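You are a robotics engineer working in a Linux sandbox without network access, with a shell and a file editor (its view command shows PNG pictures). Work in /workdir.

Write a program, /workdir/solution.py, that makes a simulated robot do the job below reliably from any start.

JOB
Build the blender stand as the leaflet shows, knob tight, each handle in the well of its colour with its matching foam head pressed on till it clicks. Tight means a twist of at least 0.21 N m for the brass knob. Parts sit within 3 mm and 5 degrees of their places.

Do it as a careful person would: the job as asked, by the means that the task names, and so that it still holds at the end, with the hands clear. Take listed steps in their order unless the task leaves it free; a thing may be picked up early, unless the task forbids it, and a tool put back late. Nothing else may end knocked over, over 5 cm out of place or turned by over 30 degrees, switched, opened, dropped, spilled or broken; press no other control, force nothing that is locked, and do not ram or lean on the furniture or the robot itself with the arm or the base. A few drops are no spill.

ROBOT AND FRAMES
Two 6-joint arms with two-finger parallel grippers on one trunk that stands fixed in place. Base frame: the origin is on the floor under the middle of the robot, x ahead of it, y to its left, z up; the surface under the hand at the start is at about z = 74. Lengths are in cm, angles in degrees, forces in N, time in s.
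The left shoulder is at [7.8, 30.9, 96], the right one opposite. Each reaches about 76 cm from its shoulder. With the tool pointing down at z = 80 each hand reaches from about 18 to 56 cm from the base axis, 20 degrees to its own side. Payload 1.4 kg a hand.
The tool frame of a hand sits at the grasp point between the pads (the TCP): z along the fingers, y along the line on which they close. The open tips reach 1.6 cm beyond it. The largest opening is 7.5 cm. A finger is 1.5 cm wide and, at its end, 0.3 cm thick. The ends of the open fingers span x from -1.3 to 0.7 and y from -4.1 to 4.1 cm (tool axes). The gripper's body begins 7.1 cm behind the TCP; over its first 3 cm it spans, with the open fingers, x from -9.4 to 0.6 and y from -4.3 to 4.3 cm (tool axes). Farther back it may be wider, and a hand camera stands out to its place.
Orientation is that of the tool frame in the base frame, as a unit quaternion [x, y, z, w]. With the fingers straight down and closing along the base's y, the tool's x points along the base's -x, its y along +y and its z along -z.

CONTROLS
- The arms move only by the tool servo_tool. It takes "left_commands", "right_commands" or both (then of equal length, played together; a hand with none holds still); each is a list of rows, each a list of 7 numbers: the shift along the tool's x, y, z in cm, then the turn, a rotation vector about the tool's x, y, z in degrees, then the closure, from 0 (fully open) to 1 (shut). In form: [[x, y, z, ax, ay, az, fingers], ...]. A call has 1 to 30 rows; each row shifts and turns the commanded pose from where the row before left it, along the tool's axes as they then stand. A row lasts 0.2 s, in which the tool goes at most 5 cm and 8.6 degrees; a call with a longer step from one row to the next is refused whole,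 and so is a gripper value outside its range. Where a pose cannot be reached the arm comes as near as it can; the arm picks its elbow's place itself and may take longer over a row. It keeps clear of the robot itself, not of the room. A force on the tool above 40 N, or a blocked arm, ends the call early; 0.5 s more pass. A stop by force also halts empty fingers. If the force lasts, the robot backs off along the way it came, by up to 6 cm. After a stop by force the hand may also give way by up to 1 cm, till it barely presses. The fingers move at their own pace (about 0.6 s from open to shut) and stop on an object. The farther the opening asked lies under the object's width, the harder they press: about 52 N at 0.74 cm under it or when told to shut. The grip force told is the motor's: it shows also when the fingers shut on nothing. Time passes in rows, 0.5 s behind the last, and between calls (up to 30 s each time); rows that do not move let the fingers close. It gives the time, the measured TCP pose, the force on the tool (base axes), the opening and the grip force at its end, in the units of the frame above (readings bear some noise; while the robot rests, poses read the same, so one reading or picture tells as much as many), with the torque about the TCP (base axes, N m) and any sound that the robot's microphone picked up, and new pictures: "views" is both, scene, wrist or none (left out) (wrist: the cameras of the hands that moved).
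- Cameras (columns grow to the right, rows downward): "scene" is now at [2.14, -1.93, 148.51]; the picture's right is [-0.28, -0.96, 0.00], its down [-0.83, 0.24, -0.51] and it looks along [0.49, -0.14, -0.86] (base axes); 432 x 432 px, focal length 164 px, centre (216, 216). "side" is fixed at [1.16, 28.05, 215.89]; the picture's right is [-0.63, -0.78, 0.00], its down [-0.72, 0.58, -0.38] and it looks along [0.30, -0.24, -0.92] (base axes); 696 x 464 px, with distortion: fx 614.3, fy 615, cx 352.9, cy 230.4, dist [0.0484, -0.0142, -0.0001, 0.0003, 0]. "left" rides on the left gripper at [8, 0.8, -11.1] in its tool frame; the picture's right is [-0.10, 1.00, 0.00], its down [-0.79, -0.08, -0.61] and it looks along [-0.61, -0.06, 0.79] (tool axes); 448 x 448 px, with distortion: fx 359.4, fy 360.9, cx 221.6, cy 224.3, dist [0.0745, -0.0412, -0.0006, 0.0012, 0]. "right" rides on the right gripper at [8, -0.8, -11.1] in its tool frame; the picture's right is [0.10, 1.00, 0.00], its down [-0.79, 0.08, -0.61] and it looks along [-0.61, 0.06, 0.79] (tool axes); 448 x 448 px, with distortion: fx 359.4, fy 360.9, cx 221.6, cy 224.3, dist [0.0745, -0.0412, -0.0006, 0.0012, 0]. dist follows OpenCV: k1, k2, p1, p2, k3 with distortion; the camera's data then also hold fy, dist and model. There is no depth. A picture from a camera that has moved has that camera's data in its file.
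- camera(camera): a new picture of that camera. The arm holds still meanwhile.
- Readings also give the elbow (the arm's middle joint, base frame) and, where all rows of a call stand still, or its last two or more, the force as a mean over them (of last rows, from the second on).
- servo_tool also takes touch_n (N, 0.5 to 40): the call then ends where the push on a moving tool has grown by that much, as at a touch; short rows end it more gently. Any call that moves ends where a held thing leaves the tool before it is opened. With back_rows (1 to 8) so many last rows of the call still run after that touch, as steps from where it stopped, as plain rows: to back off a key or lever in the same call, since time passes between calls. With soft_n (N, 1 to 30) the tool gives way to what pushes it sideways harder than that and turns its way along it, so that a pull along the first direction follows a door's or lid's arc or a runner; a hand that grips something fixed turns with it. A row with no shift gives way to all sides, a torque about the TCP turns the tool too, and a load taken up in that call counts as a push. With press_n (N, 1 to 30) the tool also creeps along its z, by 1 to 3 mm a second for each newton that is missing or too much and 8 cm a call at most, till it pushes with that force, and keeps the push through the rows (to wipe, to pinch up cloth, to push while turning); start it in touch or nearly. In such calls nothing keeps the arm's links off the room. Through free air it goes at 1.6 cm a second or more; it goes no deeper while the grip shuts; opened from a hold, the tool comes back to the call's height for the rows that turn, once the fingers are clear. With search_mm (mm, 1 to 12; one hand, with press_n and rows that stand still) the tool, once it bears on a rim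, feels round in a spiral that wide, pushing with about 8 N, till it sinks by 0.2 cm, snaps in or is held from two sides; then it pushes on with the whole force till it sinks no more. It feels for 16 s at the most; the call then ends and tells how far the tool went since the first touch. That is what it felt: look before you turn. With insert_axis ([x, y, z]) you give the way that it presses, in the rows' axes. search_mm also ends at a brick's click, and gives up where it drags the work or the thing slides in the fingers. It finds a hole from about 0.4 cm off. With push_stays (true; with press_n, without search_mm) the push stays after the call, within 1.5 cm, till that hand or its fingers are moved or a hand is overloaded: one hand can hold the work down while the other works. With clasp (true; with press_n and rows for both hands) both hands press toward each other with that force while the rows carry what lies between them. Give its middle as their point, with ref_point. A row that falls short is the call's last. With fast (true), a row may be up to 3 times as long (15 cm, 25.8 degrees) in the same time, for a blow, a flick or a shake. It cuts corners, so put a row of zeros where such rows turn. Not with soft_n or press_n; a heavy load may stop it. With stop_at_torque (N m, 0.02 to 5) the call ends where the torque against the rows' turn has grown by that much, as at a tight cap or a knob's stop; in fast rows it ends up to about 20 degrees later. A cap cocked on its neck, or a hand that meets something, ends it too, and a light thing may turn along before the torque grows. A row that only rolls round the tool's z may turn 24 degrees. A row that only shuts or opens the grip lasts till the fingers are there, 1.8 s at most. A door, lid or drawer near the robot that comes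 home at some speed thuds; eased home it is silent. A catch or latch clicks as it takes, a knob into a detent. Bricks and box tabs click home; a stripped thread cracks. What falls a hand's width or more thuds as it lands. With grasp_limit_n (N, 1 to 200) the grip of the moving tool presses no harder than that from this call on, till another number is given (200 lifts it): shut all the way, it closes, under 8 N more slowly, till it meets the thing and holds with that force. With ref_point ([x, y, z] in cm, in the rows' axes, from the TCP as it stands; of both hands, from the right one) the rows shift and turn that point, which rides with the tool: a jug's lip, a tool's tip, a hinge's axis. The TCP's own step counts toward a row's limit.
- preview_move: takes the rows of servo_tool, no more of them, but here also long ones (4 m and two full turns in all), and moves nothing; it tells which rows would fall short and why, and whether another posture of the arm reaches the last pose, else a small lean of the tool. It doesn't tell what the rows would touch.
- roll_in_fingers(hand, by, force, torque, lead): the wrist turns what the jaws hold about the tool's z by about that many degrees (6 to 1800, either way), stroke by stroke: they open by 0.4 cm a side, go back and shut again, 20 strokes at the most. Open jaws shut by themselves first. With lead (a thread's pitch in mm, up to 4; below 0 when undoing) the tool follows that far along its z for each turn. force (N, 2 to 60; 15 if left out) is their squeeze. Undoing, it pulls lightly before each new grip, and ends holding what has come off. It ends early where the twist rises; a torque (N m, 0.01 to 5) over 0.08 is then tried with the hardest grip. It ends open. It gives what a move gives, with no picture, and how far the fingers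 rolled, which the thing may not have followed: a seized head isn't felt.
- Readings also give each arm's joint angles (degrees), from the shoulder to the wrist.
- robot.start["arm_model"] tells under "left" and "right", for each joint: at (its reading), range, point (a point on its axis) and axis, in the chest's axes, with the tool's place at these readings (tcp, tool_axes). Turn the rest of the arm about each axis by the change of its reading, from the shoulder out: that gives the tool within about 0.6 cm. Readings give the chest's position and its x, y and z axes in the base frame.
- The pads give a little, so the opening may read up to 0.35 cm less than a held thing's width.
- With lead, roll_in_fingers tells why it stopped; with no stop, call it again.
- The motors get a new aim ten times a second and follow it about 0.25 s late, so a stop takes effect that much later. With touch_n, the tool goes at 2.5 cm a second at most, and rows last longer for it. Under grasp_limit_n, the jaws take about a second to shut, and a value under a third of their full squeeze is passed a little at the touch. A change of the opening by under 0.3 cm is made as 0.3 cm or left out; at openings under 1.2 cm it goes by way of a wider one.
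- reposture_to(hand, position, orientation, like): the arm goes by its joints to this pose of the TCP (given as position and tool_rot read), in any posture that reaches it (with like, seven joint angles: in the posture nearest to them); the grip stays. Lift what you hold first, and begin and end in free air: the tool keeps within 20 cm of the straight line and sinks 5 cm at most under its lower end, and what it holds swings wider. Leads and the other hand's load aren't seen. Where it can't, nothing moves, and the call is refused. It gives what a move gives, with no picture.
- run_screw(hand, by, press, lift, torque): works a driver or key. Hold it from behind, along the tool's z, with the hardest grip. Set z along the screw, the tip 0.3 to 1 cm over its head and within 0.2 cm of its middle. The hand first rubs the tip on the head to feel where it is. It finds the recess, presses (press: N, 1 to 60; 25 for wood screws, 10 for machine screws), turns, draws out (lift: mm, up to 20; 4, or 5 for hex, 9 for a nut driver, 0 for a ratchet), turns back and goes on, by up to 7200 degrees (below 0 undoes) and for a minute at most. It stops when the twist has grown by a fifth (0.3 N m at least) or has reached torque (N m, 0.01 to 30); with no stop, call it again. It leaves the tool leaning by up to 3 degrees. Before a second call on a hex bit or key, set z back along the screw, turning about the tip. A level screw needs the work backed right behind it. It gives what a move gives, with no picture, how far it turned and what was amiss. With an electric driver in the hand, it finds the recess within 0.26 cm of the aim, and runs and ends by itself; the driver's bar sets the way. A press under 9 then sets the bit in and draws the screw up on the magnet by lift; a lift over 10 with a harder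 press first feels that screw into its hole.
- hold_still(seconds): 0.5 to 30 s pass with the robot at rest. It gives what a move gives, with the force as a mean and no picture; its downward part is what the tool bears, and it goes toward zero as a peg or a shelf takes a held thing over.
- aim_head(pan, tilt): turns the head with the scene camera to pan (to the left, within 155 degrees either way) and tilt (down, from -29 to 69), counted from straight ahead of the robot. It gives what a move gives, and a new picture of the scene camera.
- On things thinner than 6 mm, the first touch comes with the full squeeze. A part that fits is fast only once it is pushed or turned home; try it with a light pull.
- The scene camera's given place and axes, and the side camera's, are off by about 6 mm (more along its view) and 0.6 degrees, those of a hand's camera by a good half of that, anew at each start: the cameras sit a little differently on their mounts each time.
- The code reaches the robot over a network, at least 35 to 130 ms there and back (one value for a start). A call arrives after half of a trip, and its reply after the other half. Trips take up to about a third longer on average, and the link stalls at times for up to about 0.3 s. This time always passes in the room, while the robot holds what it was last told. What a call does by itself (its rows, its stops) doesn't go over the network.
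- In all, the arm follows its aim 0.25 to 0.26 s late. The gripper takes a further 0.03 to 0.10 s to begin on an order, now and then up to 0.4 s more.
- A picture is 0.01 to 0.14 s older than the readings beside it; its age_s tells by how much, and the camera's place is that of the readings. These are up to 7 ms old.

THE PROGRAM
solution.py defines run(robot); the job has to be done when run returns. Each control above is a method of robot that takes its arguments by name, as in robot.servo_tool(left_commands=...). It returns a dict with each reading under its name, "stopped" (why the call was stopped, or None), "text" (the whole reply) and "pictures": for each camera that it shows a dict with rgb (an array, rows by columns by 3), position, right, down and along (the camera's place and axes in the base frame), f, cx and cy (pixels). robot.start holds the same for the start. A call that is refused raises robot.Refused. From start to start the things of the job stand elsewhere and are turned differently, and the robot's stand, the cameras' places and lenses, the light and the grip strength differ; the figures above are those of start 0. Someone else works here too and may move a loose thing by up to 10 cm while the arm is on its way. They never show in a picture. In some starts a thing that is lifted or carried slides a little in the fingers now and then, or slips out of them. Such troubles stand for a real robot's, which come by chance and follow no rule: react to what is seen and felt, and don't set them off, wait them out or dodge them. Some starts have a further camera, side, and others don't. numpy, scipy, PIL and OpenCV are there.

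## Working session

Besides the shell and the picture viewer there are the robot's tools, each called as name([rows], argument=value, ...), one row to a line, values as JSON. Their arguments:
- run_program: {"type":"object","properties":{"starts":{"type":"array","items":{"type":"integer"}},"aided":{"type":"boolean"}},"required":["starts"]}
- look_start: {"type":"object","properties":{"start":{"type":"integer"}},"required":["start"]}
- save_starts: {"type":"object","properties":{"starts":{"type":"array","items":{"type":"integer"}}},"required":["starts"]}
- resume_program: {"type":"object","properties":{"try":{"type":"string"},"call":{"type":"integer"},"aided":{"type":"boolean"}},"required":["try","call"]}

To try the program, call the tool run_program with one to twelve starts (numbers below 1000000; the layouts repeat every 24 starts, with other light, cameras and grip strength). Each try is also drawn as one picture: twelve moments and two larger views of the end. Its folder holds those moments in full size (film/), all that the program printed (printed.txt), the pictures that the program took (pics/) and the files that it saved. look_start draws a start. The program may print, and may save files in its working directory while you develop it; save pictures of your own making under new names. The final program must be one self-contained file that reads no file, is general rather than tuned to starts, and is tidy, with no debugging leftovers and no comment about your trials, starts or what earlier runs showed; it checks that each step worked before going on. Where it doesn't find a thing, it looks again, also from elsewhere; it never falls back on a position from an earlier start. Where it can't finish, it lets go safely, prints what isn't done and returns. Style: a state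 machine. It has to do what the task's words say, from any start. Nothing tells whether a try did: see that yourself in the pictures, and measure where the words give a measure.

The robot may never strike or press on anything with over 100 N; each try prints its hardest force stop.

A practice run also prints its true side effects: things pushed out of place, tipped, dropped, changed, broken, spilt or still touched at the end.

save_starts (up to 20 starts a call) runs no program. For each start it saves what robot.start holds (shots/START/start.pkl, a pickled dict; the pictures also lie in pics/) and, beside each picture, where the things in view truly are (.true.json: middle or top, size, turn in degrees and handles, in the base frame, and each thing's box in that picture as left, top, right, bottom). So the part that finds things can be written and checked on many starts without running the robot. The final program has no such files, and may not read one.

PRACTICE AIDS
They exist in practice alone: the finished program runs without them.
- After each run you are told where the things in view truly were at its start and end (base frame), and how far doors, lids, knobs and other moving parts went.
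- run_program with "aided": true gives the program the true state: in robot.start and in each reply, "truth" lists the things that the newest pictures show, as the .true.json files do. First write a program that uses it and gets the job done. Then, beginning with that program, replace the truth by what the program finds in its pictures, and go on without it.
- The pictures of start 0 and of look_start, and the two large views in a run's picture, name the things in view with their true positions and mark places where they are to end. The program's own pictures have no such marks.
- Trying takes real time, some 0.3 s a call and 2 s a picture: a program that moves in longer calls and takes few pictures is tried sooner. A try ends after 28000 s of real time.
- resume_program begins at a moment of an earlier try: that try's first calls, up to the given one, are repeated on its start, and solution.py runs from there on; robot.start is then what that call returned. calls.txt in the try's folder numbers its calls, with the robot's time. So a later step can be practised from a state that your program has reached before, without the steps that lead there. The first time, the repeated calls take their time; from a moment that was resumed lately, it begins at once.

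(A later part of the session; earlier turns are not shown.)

```bash
cd /workdir; cat src/g_find.py src/g_measure.py src/h_arm.py
```

```text
# ---------------------------------------------------------------------------------------------- finding the parts

SURE = 0.72  # a likeness that leaves no doubt


def dot(a, b):
    return (a * b).sum(-1, keepdims=True)


def likeness_in(view, part, feet, axes):
    """How well a picture shows a part at each of many poses, and how much of it is in view there."""
    feet, axes = feet[:, None], axes[:, None]
    sight = unit(feet + axes * part.height / 2 - view.eye)
    side = unit(np.cross(axes, sight) + 1e-6)
    front, up = np.cross(axes, side), np.cross(sight, side)
    angles = np.radians(np.arange(15, 360, 30))[:, None]
    outward = np.cos(angles) * side + np.sin(angles) * up
    radial = unit(outward - dot(outward, axes) * axes)
    corner = (dot(outward, axes) * part.profile[:, 1] + dot(outward, radial) * part.profile[:, 0]).argmax(-1)
    rim = feet + axes * part.profile[corner, 1:2] + radial * part.profile[corner, :1]
    walls = part.stations[(part.stations[:, 2] > 0.9) & (part.stations[:, 0] > part.radius / 3)]
    for sign in (1, -1):
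        rim = np.concatenate([rim, feet + axes * walls[:, 1:2] + sign * side * walls[:, :1]], 1)
        outward = np.concatenate([outward, sign * side + 0 * walls[:, :1]], 1)
    gap = 0.15 if part.material == "white" else 0.25 + part.radius / 30
    outside = view.project(rim + gap * outward)
    shown = sample(view.free, outside)
    if part.material == "white":
        inside = view.project(rim - gap * outward)
        step = np.log((sample(view.value, inside) + 10) / (sample(view.value, outside) + 10))
        plain = sample(view.mask("white"), view.project(rim - 0.6 * outward))
        edge = np.tanh(abs(step) / 0.15) * sample(view.mask("white"), inside) * plain
        return (edge * shown).sum(1) / (shown.sum(1) + 1), shown.mean(1)
    r, z, across, along, area, coloured = np.repeat(part.stations, 6, 0).T[..., None]
    angles = np.tile(angles[::2] + np.radians(15), (len(part.stations), 1))
    radial = np.cos(angles) * side + np.sin(angles) * front
    pixels = view.project(feet + axes * z + radial * r * 0.85)
    weight = (np.maximum(-dot(radial * across + axes * along, sight), 0) * area)[..., 0] * sample(view.free, pixels)
    mask = view.mask(part.material)
    body = (weight * (1 - abs(sample(mask, pixels) - coloured[:, 0]))).sum(1) / (weight.sum(1) + 1e-6)
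    some = (weight * sample(mask, pixels)).sum(1) / (weight.sum(1) + 1e-6)
    spill = (sample(mask, outside) * shown).sum(1) / (shown.sum(1) + 1e-6)
    return body * ramp(some, 0, 0.15) * (1 - spill), shown.mean(1)


def likeness(views, part, feet, axes):
    """The same over several pictures; a near one counts more."""
    total, weights = 0, 1e-3
    for view in views:
        score, shown = likeness_in(view, part, feet, axes)
        weight = ramp(shown, 0.4, 1) * 30 / np.linalg.norm(feet - view.eye, axis=1)
        total, weights = total + score * weight, weights + weight
    return total / (weights + 0.05)


def best_views(views, point, count):
    """The nearest pictures that show a point."""
    showing = [view for view in views if sample(view.free, view.project(point[None])) > 0.99]
    return sorted(showing, key=lambda view: np.linalg.norm(view.eye - point))[:count]


def seeds(bench, views, part, near=None):
    """Spots just above the table where the pictures agree on a part's material, the likeliest first."""
    points = bench.level(75.7)
    allowed = (bench.local(points)[..., 0] > bench.mat[0, 0] - 5) & (bench.to_leaflet(points) > -0.5)
    if near is not None:
        allowed &= np.linalg.norm(points[..., :2] - near[:2], axis=-1) < 14
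    field = agreed(views, points, "odd white" if part.material == "white" else part.material)
    size = max(0.5, part.radius / 2) / MAP_STEP
    field = (cv2.GaussianBlur(field, (0, 0), size) - 0.8 * cv2.GaussianBlur(field, (0, 0), 3.5 * size)) * allowed
    field *= np.where(np.linalg.norm(bench.local(points)[..., :2], axis=-1) < 10, 0.3, 1)
    peaks = (field >= cv2.dilate(field, np.ones((7, 7)))) & (field > 0.04)
    return points[peaks][np.argsort(-field[peaks])[:14 if part.material in ("white", "wood") else 7]]


def rest(bench, part, middles, axes, lift=0.0):
    """The feet of a part that rests on the mat or the table under given middles."""
    feet = middles - axes * part.height / 2
    feet[:, 2] = bench.floor(middles) + part.depth(axes) + lift
    return feet


def polish(bench, views, part, foot, axis, spread):
    """A random search near a pose: spread gives its steps along the table, upward, and of the axis."""
    rng = np.random.default_rng(0)
    middle = foot + axis * part.height / 2
    for scale in (1, 0.7, 0.45, 0.3):
        noise = rng.normal(size=(120, 6)) * np.array(spread)[[0, 0, 1, 2, 2, 2]] * scale
        noise[0] = 0
        middles, axes = middle + noise[:, :3], unit(axis + noise[:, 3:])
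        feet = middles - axes * part.height / 2
        feet[:, 2] = np.maximum(feet[:, 2], bench.floor(middles, -1.5) + part.depth(axes) - 0.15)
        feet[:, 2] = np.minimum(feet[:, 2], bench.floor(middles, 1.5) + part.depth(axes) + 0.15)
        scores = likeness(views, part, feet, axes)
        best = scores.argmax()
        middle, axis = feet[best] + axes[best] * part.height / 2, axes[best]
    return scores[best], feet[best], axis


def search_at(bench, views, part, seed, slopes):
    """The likeliest pose of a part through a spot, with its axis at one of some slopes from upright."""
    views = best_views(views, seed, 5)
    axes = np.vstack([about(Z, np.arange(0, 360, 20 if 0 < slope < 180 else 360)) @ about(Y, slope) @ Z
                      for slope in slopes])
    offsets = level_grid((-0.8, -0.8), (0.9, 0.9), 0, 0.4 if len(axes) < 5 else 0.8).reshape(-1, 3)
    slides = np.arange(-3, 3.1, 1.5) if part.height > 6 and len(axes) > 5 else np.zeros(1)
    a, o, s = np.indices((len(axes), len(offsets), len(slides))).reshape(3, -1)
    feet = rest(bench, part, seed + offsets[o] + axes[a] * slides[s, None], axes[a])
    scores = likeness(views, part, feet, axes[a]) + np.zeros(len(a))
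    best = scores.argmax()
    if scores[best] < 0.25:
        return scores[best], feet[best], axes[a[best]]
    return polish(bench, views, part, feet[best], axes[a[best]], (0.3, 0.25, 0.15 * (len(axes) > 1)))


def slopes_of(part):
    """The slopes from upright at which a part may come to rest."""
    return [] if part.name == "disc" else [45, 90] if part.reversible or part.height > 6 else [45, 90, 135, 180]


def search(bench, views, part, near=None):
    """The likeliest poses of a part in some pictures, as (score, pose), the best first."""
    def weighed(found, doubt):
        score, foot, axis = found
        room = bench.clearance((foot + axis * part.height / 2)[None, None], min(part.radius, 0.6), (part.name,), False)
        return score - doubt - 0.3 * (room[0] < -0.3), pose(foot, swing(Z, axis))

    spots = seeds(bench, views, part, near)
    found = [weighed(search_at(bench, views, part, seed, [0]), 0) for seed in spots]
    if slopes_of(part) and max([score for score, _ in found] + [0]) < SURE:
        found += [weighed(search_at(bench, views, part, seed, slopes_of(part)), 0.04) for seed in spots]
    return sorted(found, key=lambda option: -option[0])


def unexplained(bench, views, part):
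    """The pictures without the other things that might pass for a part."""
    others = [(other.shape, other.pose) for other in bench.parts.values()
              if other is not part and other.pose is not None and part.material in (other.material, "white")]
    if part.material == "white":
        others += [(PLATE, bench.plate), (POST, bench.plate)]
    return [view.without(others) for view in views]


# ---------------------------------------------------------------------------------------------- measuring

def sights_of(bench, views, part):
    return [(view, view.hands + bench.hiders((part.name,))) for view in views]


def slope_of(place):
    return angle_between(place[:3, 2], Z)


def darkness(view, place, radii, height, order):
    """The pattern of dark spots that repeats so often round an axis: its phase is order times their angle."""
    points = np.array([ring(radius, height, 96) for radius in radii])
    pixels = view.project(apply(place, points))
    shown = sample(view.free, pixels) > 0.99
    values = sample(view.mask("bright"), pixels)
    values = (values[shown].mean() - values) * shown if shown.any() else 0 * values
    return (values * np.exp(1j * order * np.arctan2(points[..., 1], points[..., 0]))).mean()


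def keyed(part, place, views):
    """An upright part's pose spun so that its x axis is square to its bore."""
    def pattern(radii, height, order):
        return sum(darkness(view, place, radii, height, order) * view.pose[2, 2] ** 4 for view in views)

    spin = math.degrees(np.angle(-pattern((0.56, 0.6, 0.64), part.height, 4))) / 4
    if part.name == "disc":
        spin += wrap(math.degrees(np.angle(pattern((6.0, 6.2, 6.4), 0.6, 8))) / 8 - spin, 45)
    return place @ pose(rotation=about(Z, spin))


def measure(bench, views, part, rough):
    """Fits a loose part to close pictures from its rough pose."""
    sights, shape, place = sights_of(bench, views, part), Shape(part.shape.pieces), rough
    for spans in ((8, 5, 3), (3, 2)):
        pivot = nudged(place, np.r_[part.height / 2 * Z, 0, 0, 0])
        place = (found := fit(sights, shape, place, pivot, [0.4, 0.4, 0.4, 12, 12, 0.01], spans, 1.0)).pose
    if part.reversible and place[2, 2] < 0:
        place = place @ pose(part.height * Z, about(X, 180))
    floor = bench.floor(place[:3, 3])
    if slope_of(place) < (2 if part.name == "disc" else 9) and abs(place[2, 3] - floor) < 0.35:
        upright = pose(np.r_[apply(place, part.height / 2 * Z)[:2], floor])
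        standing = fit(sights, shape, upright, upright, [0.3, 0.3, 0.03, 0.05, 0.05, 0.01], (3, 2), 1.0)
        if standing.count > 0.9 * found.count:
            place, found = standing.pose, standing
    if part.square and slope_of(place) < 25:
        place = keyed(part, place, views)
        place = fit(sights, part.shape, place, place, [0.05, 0.05, 0.03, 0.1, 0.1, 4], (2.5, 2), 1.0).pose
    return found._replace(pose=place)


def anchor(bench, view, target, extra=()):
    """Mends a camera's pose so that the stand, as far as it is built, is seen where it is."""
    stand = PLATE + POST
    for part in bench.parts.values():
        if part.seated and part.square:
            stand += part.shape.placed(inverse(bench.plate) @ part.pose)
    others = [(part.shape, part.pose) for part in bench.parts.values()
              if part.pose is not None and not (part.seated and part.square)]
    found = fit([(view, view.hands + others + list(extra))], stand, bench.plate, pose(target),
                [0.12, 0.12, 0.12, 0.3, 0.3, 0.3], (5, 3, 2))
    if found.share > 0.3:
        view.pose = bench.plate @ inverse(found.pose) @ view.pose
    return found


def measure_held(bench, arm, views, sigma, spans):
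    """Fits the part in a hand; sigma is along the tool's axes, at the pads."""
    part, held = arm.load
    return fit(sights_of(bench, views, part), part.shape if part.keyed else Shape(part.shape.pieces),
               arm.tool @ held, arm.tool @ pose(PAD), sigma, spans)


# ---------------------------------------------------------------------------------------------- the arms

PLAY = np.array([0.04, 0.25, 0.1, 0.5, 0.42, 0.5])  # how far friction keeps each joint behind its aim
STIFFNESS = np.array([400, 400, 400, 20, 20, 20])  # N m per radian
Load = namedtuple("Load", "part pose")  # a part in a hand, with its pose in the tool's frame


class Trouble(Exception):
    """A step did not work."""


class Arm:
    """One arm: what it is told, what it reads, and what the calibration adds to its readings."""

    def __init__(self, hand, start):
        self.hand, self.kinematics = hand, Kinematics(hand, start["arm_model"][hand])
        self.offsets, self.gain = np.zeros(6), np.ones(3)
        self.closure, self.load = 0.0, None
        self.note(start)
        self.forget_aim()
        self.told_mount = inverse(self.kinematics.forward(self.read)) @ View(start["pictures"][hand]).pose
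        self.mount = self.told_mount

    def note(self, reply):
        def reading(name):
            return np.array(reply[f"{self.hand}_{name}"], float)

        self.read = self.kinematics.sharpened(self.kinematics.from_reading(reading("joint angles")), reading("position"),
                                              Rotation.from_quat(reading("tool_rot")).as_matrix())
        self.gap = float(reading("finger_gap"))
        self.force = reading("mean force" if f"{self.hand}_mean force" in reply else "wrist_force")
        self.torque = reading("ft_torque")

    def forget_aim(self):
        """The robot aims at where it is."""
        self.aim, self.lead, self.sag = self.read, np.zeros(6), np.zeros(6)
        self.wanted = self.read

    def aims_for(self, angles):
        """What to aim at for the joints to come to some angles, one set after the other."""
        aims = []
        for wanted in angles - self.offsets + self.sag:
            self.lead, self.wanted = np.clip(self.lead + 2 * (wanted - self.wanted), -PLAY, PLAY), wanted
            aims.append(wanted + self.lead)
        return aims

    @property
    def angles(self):
        return self.read + self.offsets

    @property
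    def tool(self):
        return self.kinematics.forward(self.angles)

    def shapes(self, whole=True):
        return hand_shapes(self.tool, self.gap, whole)

    def links(self, angles):
        """The middles of balls, 5 cm in radius, that cover the arm from its elbow to its wrist."""
        elbow, bend, wrist = np.moveaxis(self.kinematics.chain(angles)[1][..., 2:5, :], -2, 0)
        return np.stack([elbow + (bend - elbow) * share for share in np.linspace(0, 1, 6)] + [wrist], -2)

    def balls(self):
        """Balls that cover the hand and its load, in the tool's frame."""
        balls = hand_balls(self.gap)
        return balls if self.load is None else np.vstack([balls, self.load.part.balls(self.load.pose)])

    def line(self, start, goal):
        """Joint angles along a straight line of the tool, and their least margin."""
        step = step_to(start, goal)
        count = math.ceil(max(np.linalg.norm(step[:3]) / 1.5, np.linalg.norm(step[3:]) / 4, 1))
        shares = np.arange(count + 1)[:, None] / count
        angles, margins = self.kinematics.solve(start @ pose(shares * step[:3], turn(shares * step[3:])))
        return angles, margins.min()

    def spread(self, knots, shift, angle):
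        """Joint angles along a way through knots, so that the tool goes in even steps of at most that size."""
        shares = np.linspace(0, len(knots) - 1, 8 * len(knots) + 24)
        dense = np.transpose([np.interp(shares, np.arange(len(knots)), joint) for joint in np.transpose(knots)])
        tools = self.kinematics.forward(dense)
        steps = inverse(tools[:-1]) @ tools[1:]
        way = np.cumsum(np.r_[0, np.maximum(np.linalg.norm(steps[:, :3, 3], axis=1) / shift,
                                            np.linalg.norm(turn_of(steps[:, :3, :3]), axis=1) / angle) + 1e-9])
        stops = np.linspace(0, way[-1], math.ceil(way[-1]) + 1)
        return np.transpose([np.interp(stops, way, joint) for joint in dense.T])

    def push(self, force):
        """How far the aim has to lie beyond the joints for the pads to push straight down with a force."""
        levers = np.degrees(self.kinematics.slopes(self.angles, PAD)[1][2]) / 100
        return np.degrees(-force * levers / STIFFNESS)

    def learn(self, goal, tip, share):
        """Allows for a share of what the tool misses of a pose. The big joints make up for a wrist that sticks."""
        change = self.kinematics.solve(goal)[0] - self.angles
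        change[3:] -= np.clip(change[3:], -0.15, 0.15)
        tool, slopes = self.kinematics.slopes(self.angles + change, tip)
        change[:3] += np.linalg.solve(slopes[:3, :3], apply(goal, tip) - apply(tool, tip))
        self.sag = self.sag + share * np.clip(change, -2, 2)


class Rig:
    """The robot's two arms and their cameras."""

    def __init__(self, robot):
        self.robot, self.arms = robot, [Arm(hand, robot.start) for hand in HANDS]
        self.said = ""

    def other(self, arm):
        return self.arms[1 - self.arms.index(arm)]

    def call(self, **arguments):
        try:
            reply = self.robot.servo_tool(**arguments)
        except self.robot.Refused as refusal:
            raise Trouble(f"a move was refused ({refusal})") from refusal
        for arm in self.arms:
            arm.note(reply)
        self.said += reply["text"]
        return reply

    def play(self, arm, aims, rest=2, **options):
        """Takes an arm's aim through some joint angles, a row for each."""
        poses = arm.kinematics.forward([arm.aim, *aims] + [aims[-1]] * rest)
        rows = [[*map(float, step_to(a, b)), arm.closure] for a, b in zip(poses, poses[1:])]
        for first in range(0, len(rows), 30):
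            stopped = self.call(**{f"{arm.hand}_commands": rows[first:first + 30]}, **options)["stopped"]
            if stopped:
                arm.forget_aim()
                raise Trouble(f"the {arm.hand} arm was stopped ({stopped})")
        arm.aim = aims[-1]

    def follow(self, arm, knots, pace=3.0, rest=2):
        """Moves through free air along knots of joint angles, at so many cm a row."""
        self.play(arm, arm.aims_for(arm.spread([arm.angles, *knots], pace, min(2.3 * pace, 6.5))[1:]), rest)
        if abs(arm.aim - arm.read).max() > 6:
            arm.forget_aim()
            raise Trouble(f"the {arm.hand} arm fell short")
        if rest > 1:
            arm.learn(arm.kinematics.forward(knots[-1]), PAD, 0.6)

    def straight(self, arm, goal, pace=1.5, rest=2):
        angles, margin = arm.line(arm.tool, goal)
        if margin < -1:
            raise Trouble(f"the {arm.hand} arm can't follow a straight line")
        self.follow(arm, angles[1:], pace, rest)

    def steer(self, arm, goal, tip=PAD, learn=0.3):
        """One short step to a pose. A share of what the tip misses of it is allowed for in the next."""
        aim, = arm.aims_for(arm.kinematics.solve(goal)[0][None])
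        self.play(arm, arm.spread([arm.aim, aim], 0.6, 3)[1:])
        arm.learn(goal, tip, learn)

    def grip(self, arm, opening, force=200, rows=3):
        arm.closure = float(np.clip(1 - opening / OPEN, 0, 1))
        self.play(arm, [arm.aim], rows, grasp_limit_n=force)

    def pictures(self, *arms):
        rows = {f"{arm.hand}_commands": [[0, 0, 0, 0, 0, 0, arm.closure]] for arm in arms}
        pictures = self.call(views="wrist", **rows)["pictures"]
        return [pictures[arm.hand] for arm in arms]

    def look(self, *arms):
        """What some hands' cameras see now, with what the hands themselves hide."""
        views = []
        for arm, picture in zip(arms, self.pictures(*arms)):
            views.append(View(picture, arm.gain))
            views[-1].pose = arm.tool @ arm.mount
        for arm, view in zip(arms, views):
            view.hands = arm.shapes(False) + self.other(arm).shapes()
            view.cover(view.hands)
        return views


# ---------------------------------------------------------------------------------------------- calibration

Shot = namedtuple("Shot", "arm read gap picture")


def sight_plate(shot, rough):
    """The camera's pose as seen from the plate in one picture and the weights of its six errors, or None."""
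    view = View(shot.picture)
    plate, score = spot_plate(view, rough[:2, 3] - 7, rough[:2, 3] + 7)
    if score < 3.5:
        return None
    plate = petals_seen(view, plate)
    hand = hand_shapes(shot.arm.kinematics.forward(shot.read), shot.gap, False)
    found = fit([(view, [(POST, plate)] + hand)], PLATE, plate, plate, [2, 2, 2, 5, 5, 5])
    if found.share < 0.6 or found.count < 120:
        return None
    seen, lever = inverse(found.pose) @ view.pose, np.eye(6)
    lever[:3, 3:] = np.radians(np.cross(np.eye(3), seen[:3, 3]))
    spread = found.spread + lever @ np.diag(np.repeat([0.05, 0.12], 3) ** 2) @ lever.T
    return seen, np.linalg.inv(np.linalg.cholesky(spread))


def calibrate(arms, sightings, rough):
    """Sets the joints' offsets and the cameras' mounts so that all sightings agree on the plate's pose; gives that."""
    start = np.r_[rough[:3, 3], heading(rough[:3, 0]), np.zeros(24)]
    sigma = np.r_[5, 5, 0.05, 10, np.tile([2] * 6 + [0.25] * 3 + [0.3] * 3, 2)]

    def misses(x):
        back, errors, out = inverse(pose(x[:3], about(Z, x[3]))), x[4:].reshape(2, 2, 6), [(x - start) / sigma]
        for shot, seen, weights in sightings:
            offsets, slip = errors[arms.index(shot.arm)]
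            camera = shot.arm.kinematics.forward(shot.read + offsets) @ nudged(shot.arm.told_mount, slip)
            out.append(weights @ step_to(pose(), back @ camera @ inverse(seen)))
        return np.concatenate(out)

    x = least_squares(misses, least_squares(misses, start).x, loss="soft_l1", f_scale=2.5).x
    plate = pose(x[:3], about(Z, x[3]))
    for arm, (offsets, slip) in zip(arms, x[4:].reshape(2, 2, 6)):
        arm.offsets, arm.mount = offsets, nudged(arm.told_mount, slip)
        views = [view_of(shot) for shot, _, _ in sightings if shot.arm is arm]
        whites = [sample(view.rgb, pixels)[sample(view.free, pixels) > 0.99]
                  for view in views for pixels in [view.project(apply(plate, ring(3.5, 0, 24)))]]
        arm.gain = arm.gain * 200 / np.median(np.vstack(whites), 0)
    return plate


def view_of(shot):
    view, tool = View(shot.picture, shot.arm.gain), shot.arm.kinematics.forward(shot.read + shot.arm.offsets)
    view.pose, view.hands = tool @ shot.arm.mount, hand_shapes(tool, shot.gap, False)
    view.cover(view.hands)
    return view
```

```bash
cd /workdir; cat src/i_plan.py
```

```text
# ---------------------------------------------------------------------------------------------- planning

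TRAVEL_HEIGHT = 85.5  # above everything that stands loose on the table
SIGHT_ANGLE = 19.0  # from the tool's axis to the middle of what its camera sees past the fingers
GRID_STEP = 5
GRID = np.arange(-180.0, 180.0, GRID_STEP)
GRIPS = pose(rotation=attitude(GRID[None], GRID[:, None])) @ pose(-PAD)  # by tilt and yaw, about the pads' point
PICK_ROOM, RELEASE_ROOM, PICK_RISE = 1.8, 0.9, 5.0
DETOUR = 6.0  # the cost of setting a part down and taking it anew
Pick = namedtuple("Pick", "cost arm pose grip")  # the part's pose, and the tool's pose in the part's frame


def excess(value, scale):
    return (np.maximum(value, 0) / scale) ** 2


class Planner:
    """Chooses grips, viewpoints and ways that keep clear of what is on the table."""

    def __init__(self, rig, bench):
        self.rig, self.bench = rig, bench

    def room(self, arm, angles, skip=()):
        """The room that an arm has at each of some joint angles, and the height of its lowest point."""
        other, balls = self.rig.other(arm), arm.balls()
        centres = apply(arm.kinematics.forward(angles), balls[:, :3])
        links = arm.links(angles)
        mine = np.concatenate([centres, links], 1), np.r_[balls[:, 3], [5] * links.shape[1]]
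        theirs = other.balls()
        theirs = np.vstack([np.c_[apply(other.tool, theirs[:, :3]), theirs[:, 3]],
                            np.insert(other.links(other.angles), 3, 5, axis=1)])
        apart = cdist(mine[0].reshape(-1, 3), theirs[:, :3]) - theirs[:, 3]
        apart = (apart.min(1).reshape(mine[0].shape[:2]) - mine[1]).min(1)
        trunk = (centres[..., 0] - balls[:, 3]).min(1) - 8
        room = np.minimum(self.bench.clearance(*mine, skip), np.minimum(apart - 1.5, trunk))
        return room, (mine[0][..., 2] - mine[1]).min(1)

    def exits(self, arm, tool):
        """Straight ways from a pose up into free air, each with its cost."""
        home, out = unit((arm.kinematics.root - tool[:3, 3]) * [1, 1, 0]), []
        least = min(1.0, arm.kinematics.solve(tool)[1] - 0.3)
        for rise, back in itertools.product((0, 3, 6, 9, 13, 17), (0, 4, 10)):
            angles, margin = arm.line(tool, shifted(tool, rise * Z + back * home))
            if margin > least:
                room, lowest = self.room(arm, angles)
                if room.min() > min(room[0] - 0.2, 1.0) and room[-1] > 1.2:
                    out.append((rise + 1.5 * back + 4 * max(TRAVEL_HEIGHT - lowest[-1], 0), angles, lowest[-1]))
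        return out

    def route(self, arm, goal):
        """Three stretches of joint angles to a pose: up, across and down."""
        pairs = sorted(itertools.product(self.exits(arm, arm.tool), self.exits(arm, goal)),
                       key=lambda pair: pair[0][0] + pair[1][0])
        high = arm.kinematics.solve(pose([34, 18 * SIDE[arm.hand], 102], attitude(-15 * SIDE[arm.hand], 25)))[0]
        for via in ([], [high]):
            for (_, up, first), (_, down, last) in pairs[:10] + pairs[10::6]:
                across = arm.spread([up[-1], *via, down[-1]], 1.5, 4)
                room, lowest = self.room(arm, across)
                if room.min() > 1.2 and lowest.min() > min(first, last, TRAVEL_HEIGHT) - 0.7:
                    return up, across, down[::-1]
        raise Trouble(f"no free way for the {arm.hand} arm")

    def viewpoints(self, arm, point, distance, slope, yaw_cost=lambda yaws: 0, hiders=(), also=()):
        """Tool poses from which an arm's camera sees a point, the best first, each with its cost.

        The slope is that of the line of sight from straight down. Points named by also have to be unhidden too.
        """
        yaws, slopes, distances = (a.ravel() for a in np.meshgrid(
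            np.arange(-150.0, 151, 7.5), np.arange(0.0, 81, 5), distance + np.array([-3, 0, 3, 6, 10, 15, 22])))
        rotations = attitude(yaws, slopes - SIGHT_ANGLE)
        reach = arm.mount[:3, 3] + distances[:, None] * (about(Y, -SIGHT_ANGLE) @ Z)
        tools = pose(point - (rotations @ reach[..., None])[..., 0], rotations)
        angles, margins = arm.kinematics.solve(tools)
        costs = (((slopes - slope) / 12) ** 2 + ((distances - distance) / 5) ** 2 + yaw_cost(yaws)
                 + excess(12 - margins, 8) + (angles[:, 4] / 70) ** 2 + (angles[:, 5] / 90) ** 2)
        order = np.flatnonzero(margins > 3)
        order, out = order[np.argsort(costs[order])], []
        for first in range(0, len(order), 120):
            batch = order[first:first + 120]
            room, lowest = self.room(arm, angles[batch])
            eyes = (tools[batch] @ arm.mount)[:, :3, 3]
            hidden = sum(np.any([shape.hides(place, spot, eyes, 0.3) for shape, place in hiders] + [room < -99], 0)
                         for spot in [point, *also])
            out += [(costs[i] + 8 * count, tools[i]) for i, count, ok in
                    zip(batch, hidden, (room > 2.5) & (lowest > TRAVEL_HEIGHT - 3)) if ok]
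            if out and min(cost for cost, _ in out) < costs[batch[-1]]:
                break
        return sorted(out, key=lambda option: option[0])

    def hold_costs(self, arm, tools, opening, rise, skip):
        """What it costs to come down by rise into each of some tool poses; infinite where it can't be done."""
        angles, margins = arm.kinematics.solve(tools)
        margins = np.minimum(margins, arm.kinematics.solve(shifted(tools, rise * Z))[1])
        costs, ok = np.full(margins.shape, np.inf), (margins > 1) & (tools[..., 2, 2] < 0.05)
        if ok.any():
            balls = hand_balls(opening)
            room = self.bench.clearance(apply(tools[ok], balls[:, :3]), balls[:, 3], skip)
            tilts = np.degrees(np.arccos(-tools[ok][:, 2, 2].clip(-1, 1)))
            costs[ok] = np.where(room > 0, excess(0.9 - room, 0.35) + excess(14 - margins[ok], 7)
                                 + excess(abs(tilts - 22) - 8, 25) + (angles[ok][:, 4] / 45) ** 2
                                 + (angles[ok][:, 5] / 75) ** 2, np.inf)
        return costs

    def seat_costs(self, arm, part, tools):
        """The same for tool poses that hold a part in its seat."""
        drops = part.drop(tools[..., 2, 2])
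        return excess(drops, 1.5) + self.hold_costs(arm, shifted(tools, drops[..., None] * Z), part.width + RELEASE_ROOM,
                                                    part.entry + 1, (part.name, *part.mates))

    def seat_table(self, arm, part):
        """The cost of seating a part for each grip on it."""
        table = self.seat_costs(arm, part, self.bench.seat(part) @ pose(part.grip * Z) @ GRIPS)
        if part.square:
            return np.tile(table.reshape(len(GRID), 4, -1).min(1), 4)
        return table.min(1, keepdims=True) + 0 * GRID

    def free_spots(self, part):
        """Some free places on the mat in easy reach."""
        points = self.bench.level(MAT_TOP + 0.5)[::3, ::3].reshape(-1, 3)
        points = points[self.bench.within_mat(points) > part.radius + 1.5]
        rooms = self.bench.clearance(points[:, None], np.zeros(1), (part.name,), False)
        spots = []
        for middle in ([33, 0], [33, 17], [33, -17]):
            costs = np.linalg.norm(points[:, :2] - middle, axis=1) + 3 * np.maximum(part.radius + 5 - rooms, 0)
            for _ in range(3):
                for spot in spots:
                    costs[np.linalg.norm(points - spot, axis=1) < 4.5] = np.inf
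                costs[rooms < part.radius + 1] = np.inf
                if np.isfinite(costs.min()):
                    spots.append(points[costs.argmin()])
        return [np.r_[spot[:2], MAT_TOP] for spot in spots]

    def detours(self, part):
        """For each arm the ways to set a part down, as (spot, slope of its axis, costs by grip tilt and yaw)."""
        arms, out = self.rig.arms, {arm: [] for arm in self.rig.arms}
        onward = {arm: self.seat_table(arm, part).min(1) for arm in arms}
        spots = self.free_spots(part)

        def tables(spot, height):
            return {arm: self.hold_costs(arm, pose(spot + height * Z) @ GRIPS, part.width + PICK_ROOM, PICK_RISE,
                                         (part.name,)) for arm in arms}

        def sloped(table, slope):
            return np.roll(table, slope // GRID_STEP, 0)

        for spot in spots:
            table = tables(spot, part.grip)
            after = DETOUR + min((table[arm].min(1) + onward[arm]).min() for arm in arms)
            for arm, lean in itertools.product(arms, range(-part.lean, part.lean + 1, GRID_STEP)):
                out[arm].append((spot, lean, sloped(table[arm], lean) + after + (lean / 10) ** 2))
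        if part.name == "disc":
            return out
        onward = {arm: np.min([onward[arm]] + [costs.min(1) for _, _, costs in out[arm]], 0) for arm in arms}
        for spot in spots[::2]:
            table = tables(spot, part.radius)
            after = 2 * DETOUR + np.min([np.roll((sloped(table[arm], slope) + onward[arm][:, None]).min(0), half)
                                         for arm in arms for slope, half in ((90, 0), (-90, len(GRID) // 2))], 0)
            for arm, slope in itertools.product(arms, (80, 90, 100, -80, -90, -100)):
                out[arm].append((spot, slope, sloped(table[arm], slope) + np.roll(after, (slope < 0) * len(GRID) // 2)
                                 + (abs(slope) != 90)))
        return out

    def pick(self, part):
        """The best way to take a part: so that it can be seated at once, or else set down for a better grip."""
        grips = pose(part.grip * Z) @ GRIPS
        costs = [(arm, stance, self.hold_costs(arm, stance @ grips, part.width + PICK_ROOM, PICK_RISE, (part.name,)))
                 for arm in self.rig.arms for stance in part.stances()]

        def best(onward):
            totals = [(table + onward[arm], arm, stance) for arm, stance, table in costs]
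            return min((Pick(total.min(), arm, stance, grips.reshape(-1, 4, 4)[total.argmin()])
                        for total, arm, stance in totals), key=lambda choice: choice.cost)

        choice = best({arm: self.seat_table(arm, part) if part.keyed else np.inf for arm in self.rig.arms})
        if choice.cost > DETOUR + 3:
            onward = {arm: np.min([np.full(len(GRID), np.inf)] + [table.min(1) for _, _, table in ways], 0)[:, None]
                      for arm, ways in self.detours(part).items()}
            choice = min(choice, best(onward), key=lambda option: option.cost)
        if not np.isfinite(choice.cost):
            raise Trouble(f"no way to take the {part.name}")
        return choice

    def put(self, arm):
        """Where to take the part in a hand: its pose there, and whether that is its seat."""
        part, held = arm.load
        places = self.bench.seat(part) @ pose(rotation=about(Z, GRID[::90 // GRID_STEP] if part.square else GRID))
        costs = self.seat_costs(arm, part, places @ inverse(held))
        best = costs.min() if part.keyed else np.inf, places[costs.argmin()], True
        if best[0] > DETOUR + 2:
            tilt = math.degrees(math.atan2(-held[0, 2], -held[2, 2]))
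            row = round((tilt + 180) / GRID_STEP) % len(GRID)
            spin = about(Z, -heading(held[1, :3]) + 90)
            for spot, slope, table in self.detours(part)[arm]:
                if table[row].min() < best[0]:
                    rotation = about(Z, GRID[table[row].argmin()]) @ about(Y, slope) @ spin
                    foot = spot - rotation[:, 2] * [1, 1, 0] * part.grip + part.depth(rotation[:, 2]) * Z
                    best = table[row].min(), pose(foot, rotation), False
        if not np.isfinite(best[0]):
            raise Trouble(f"no way to put the {part.name} down")
        return best[1:]
```

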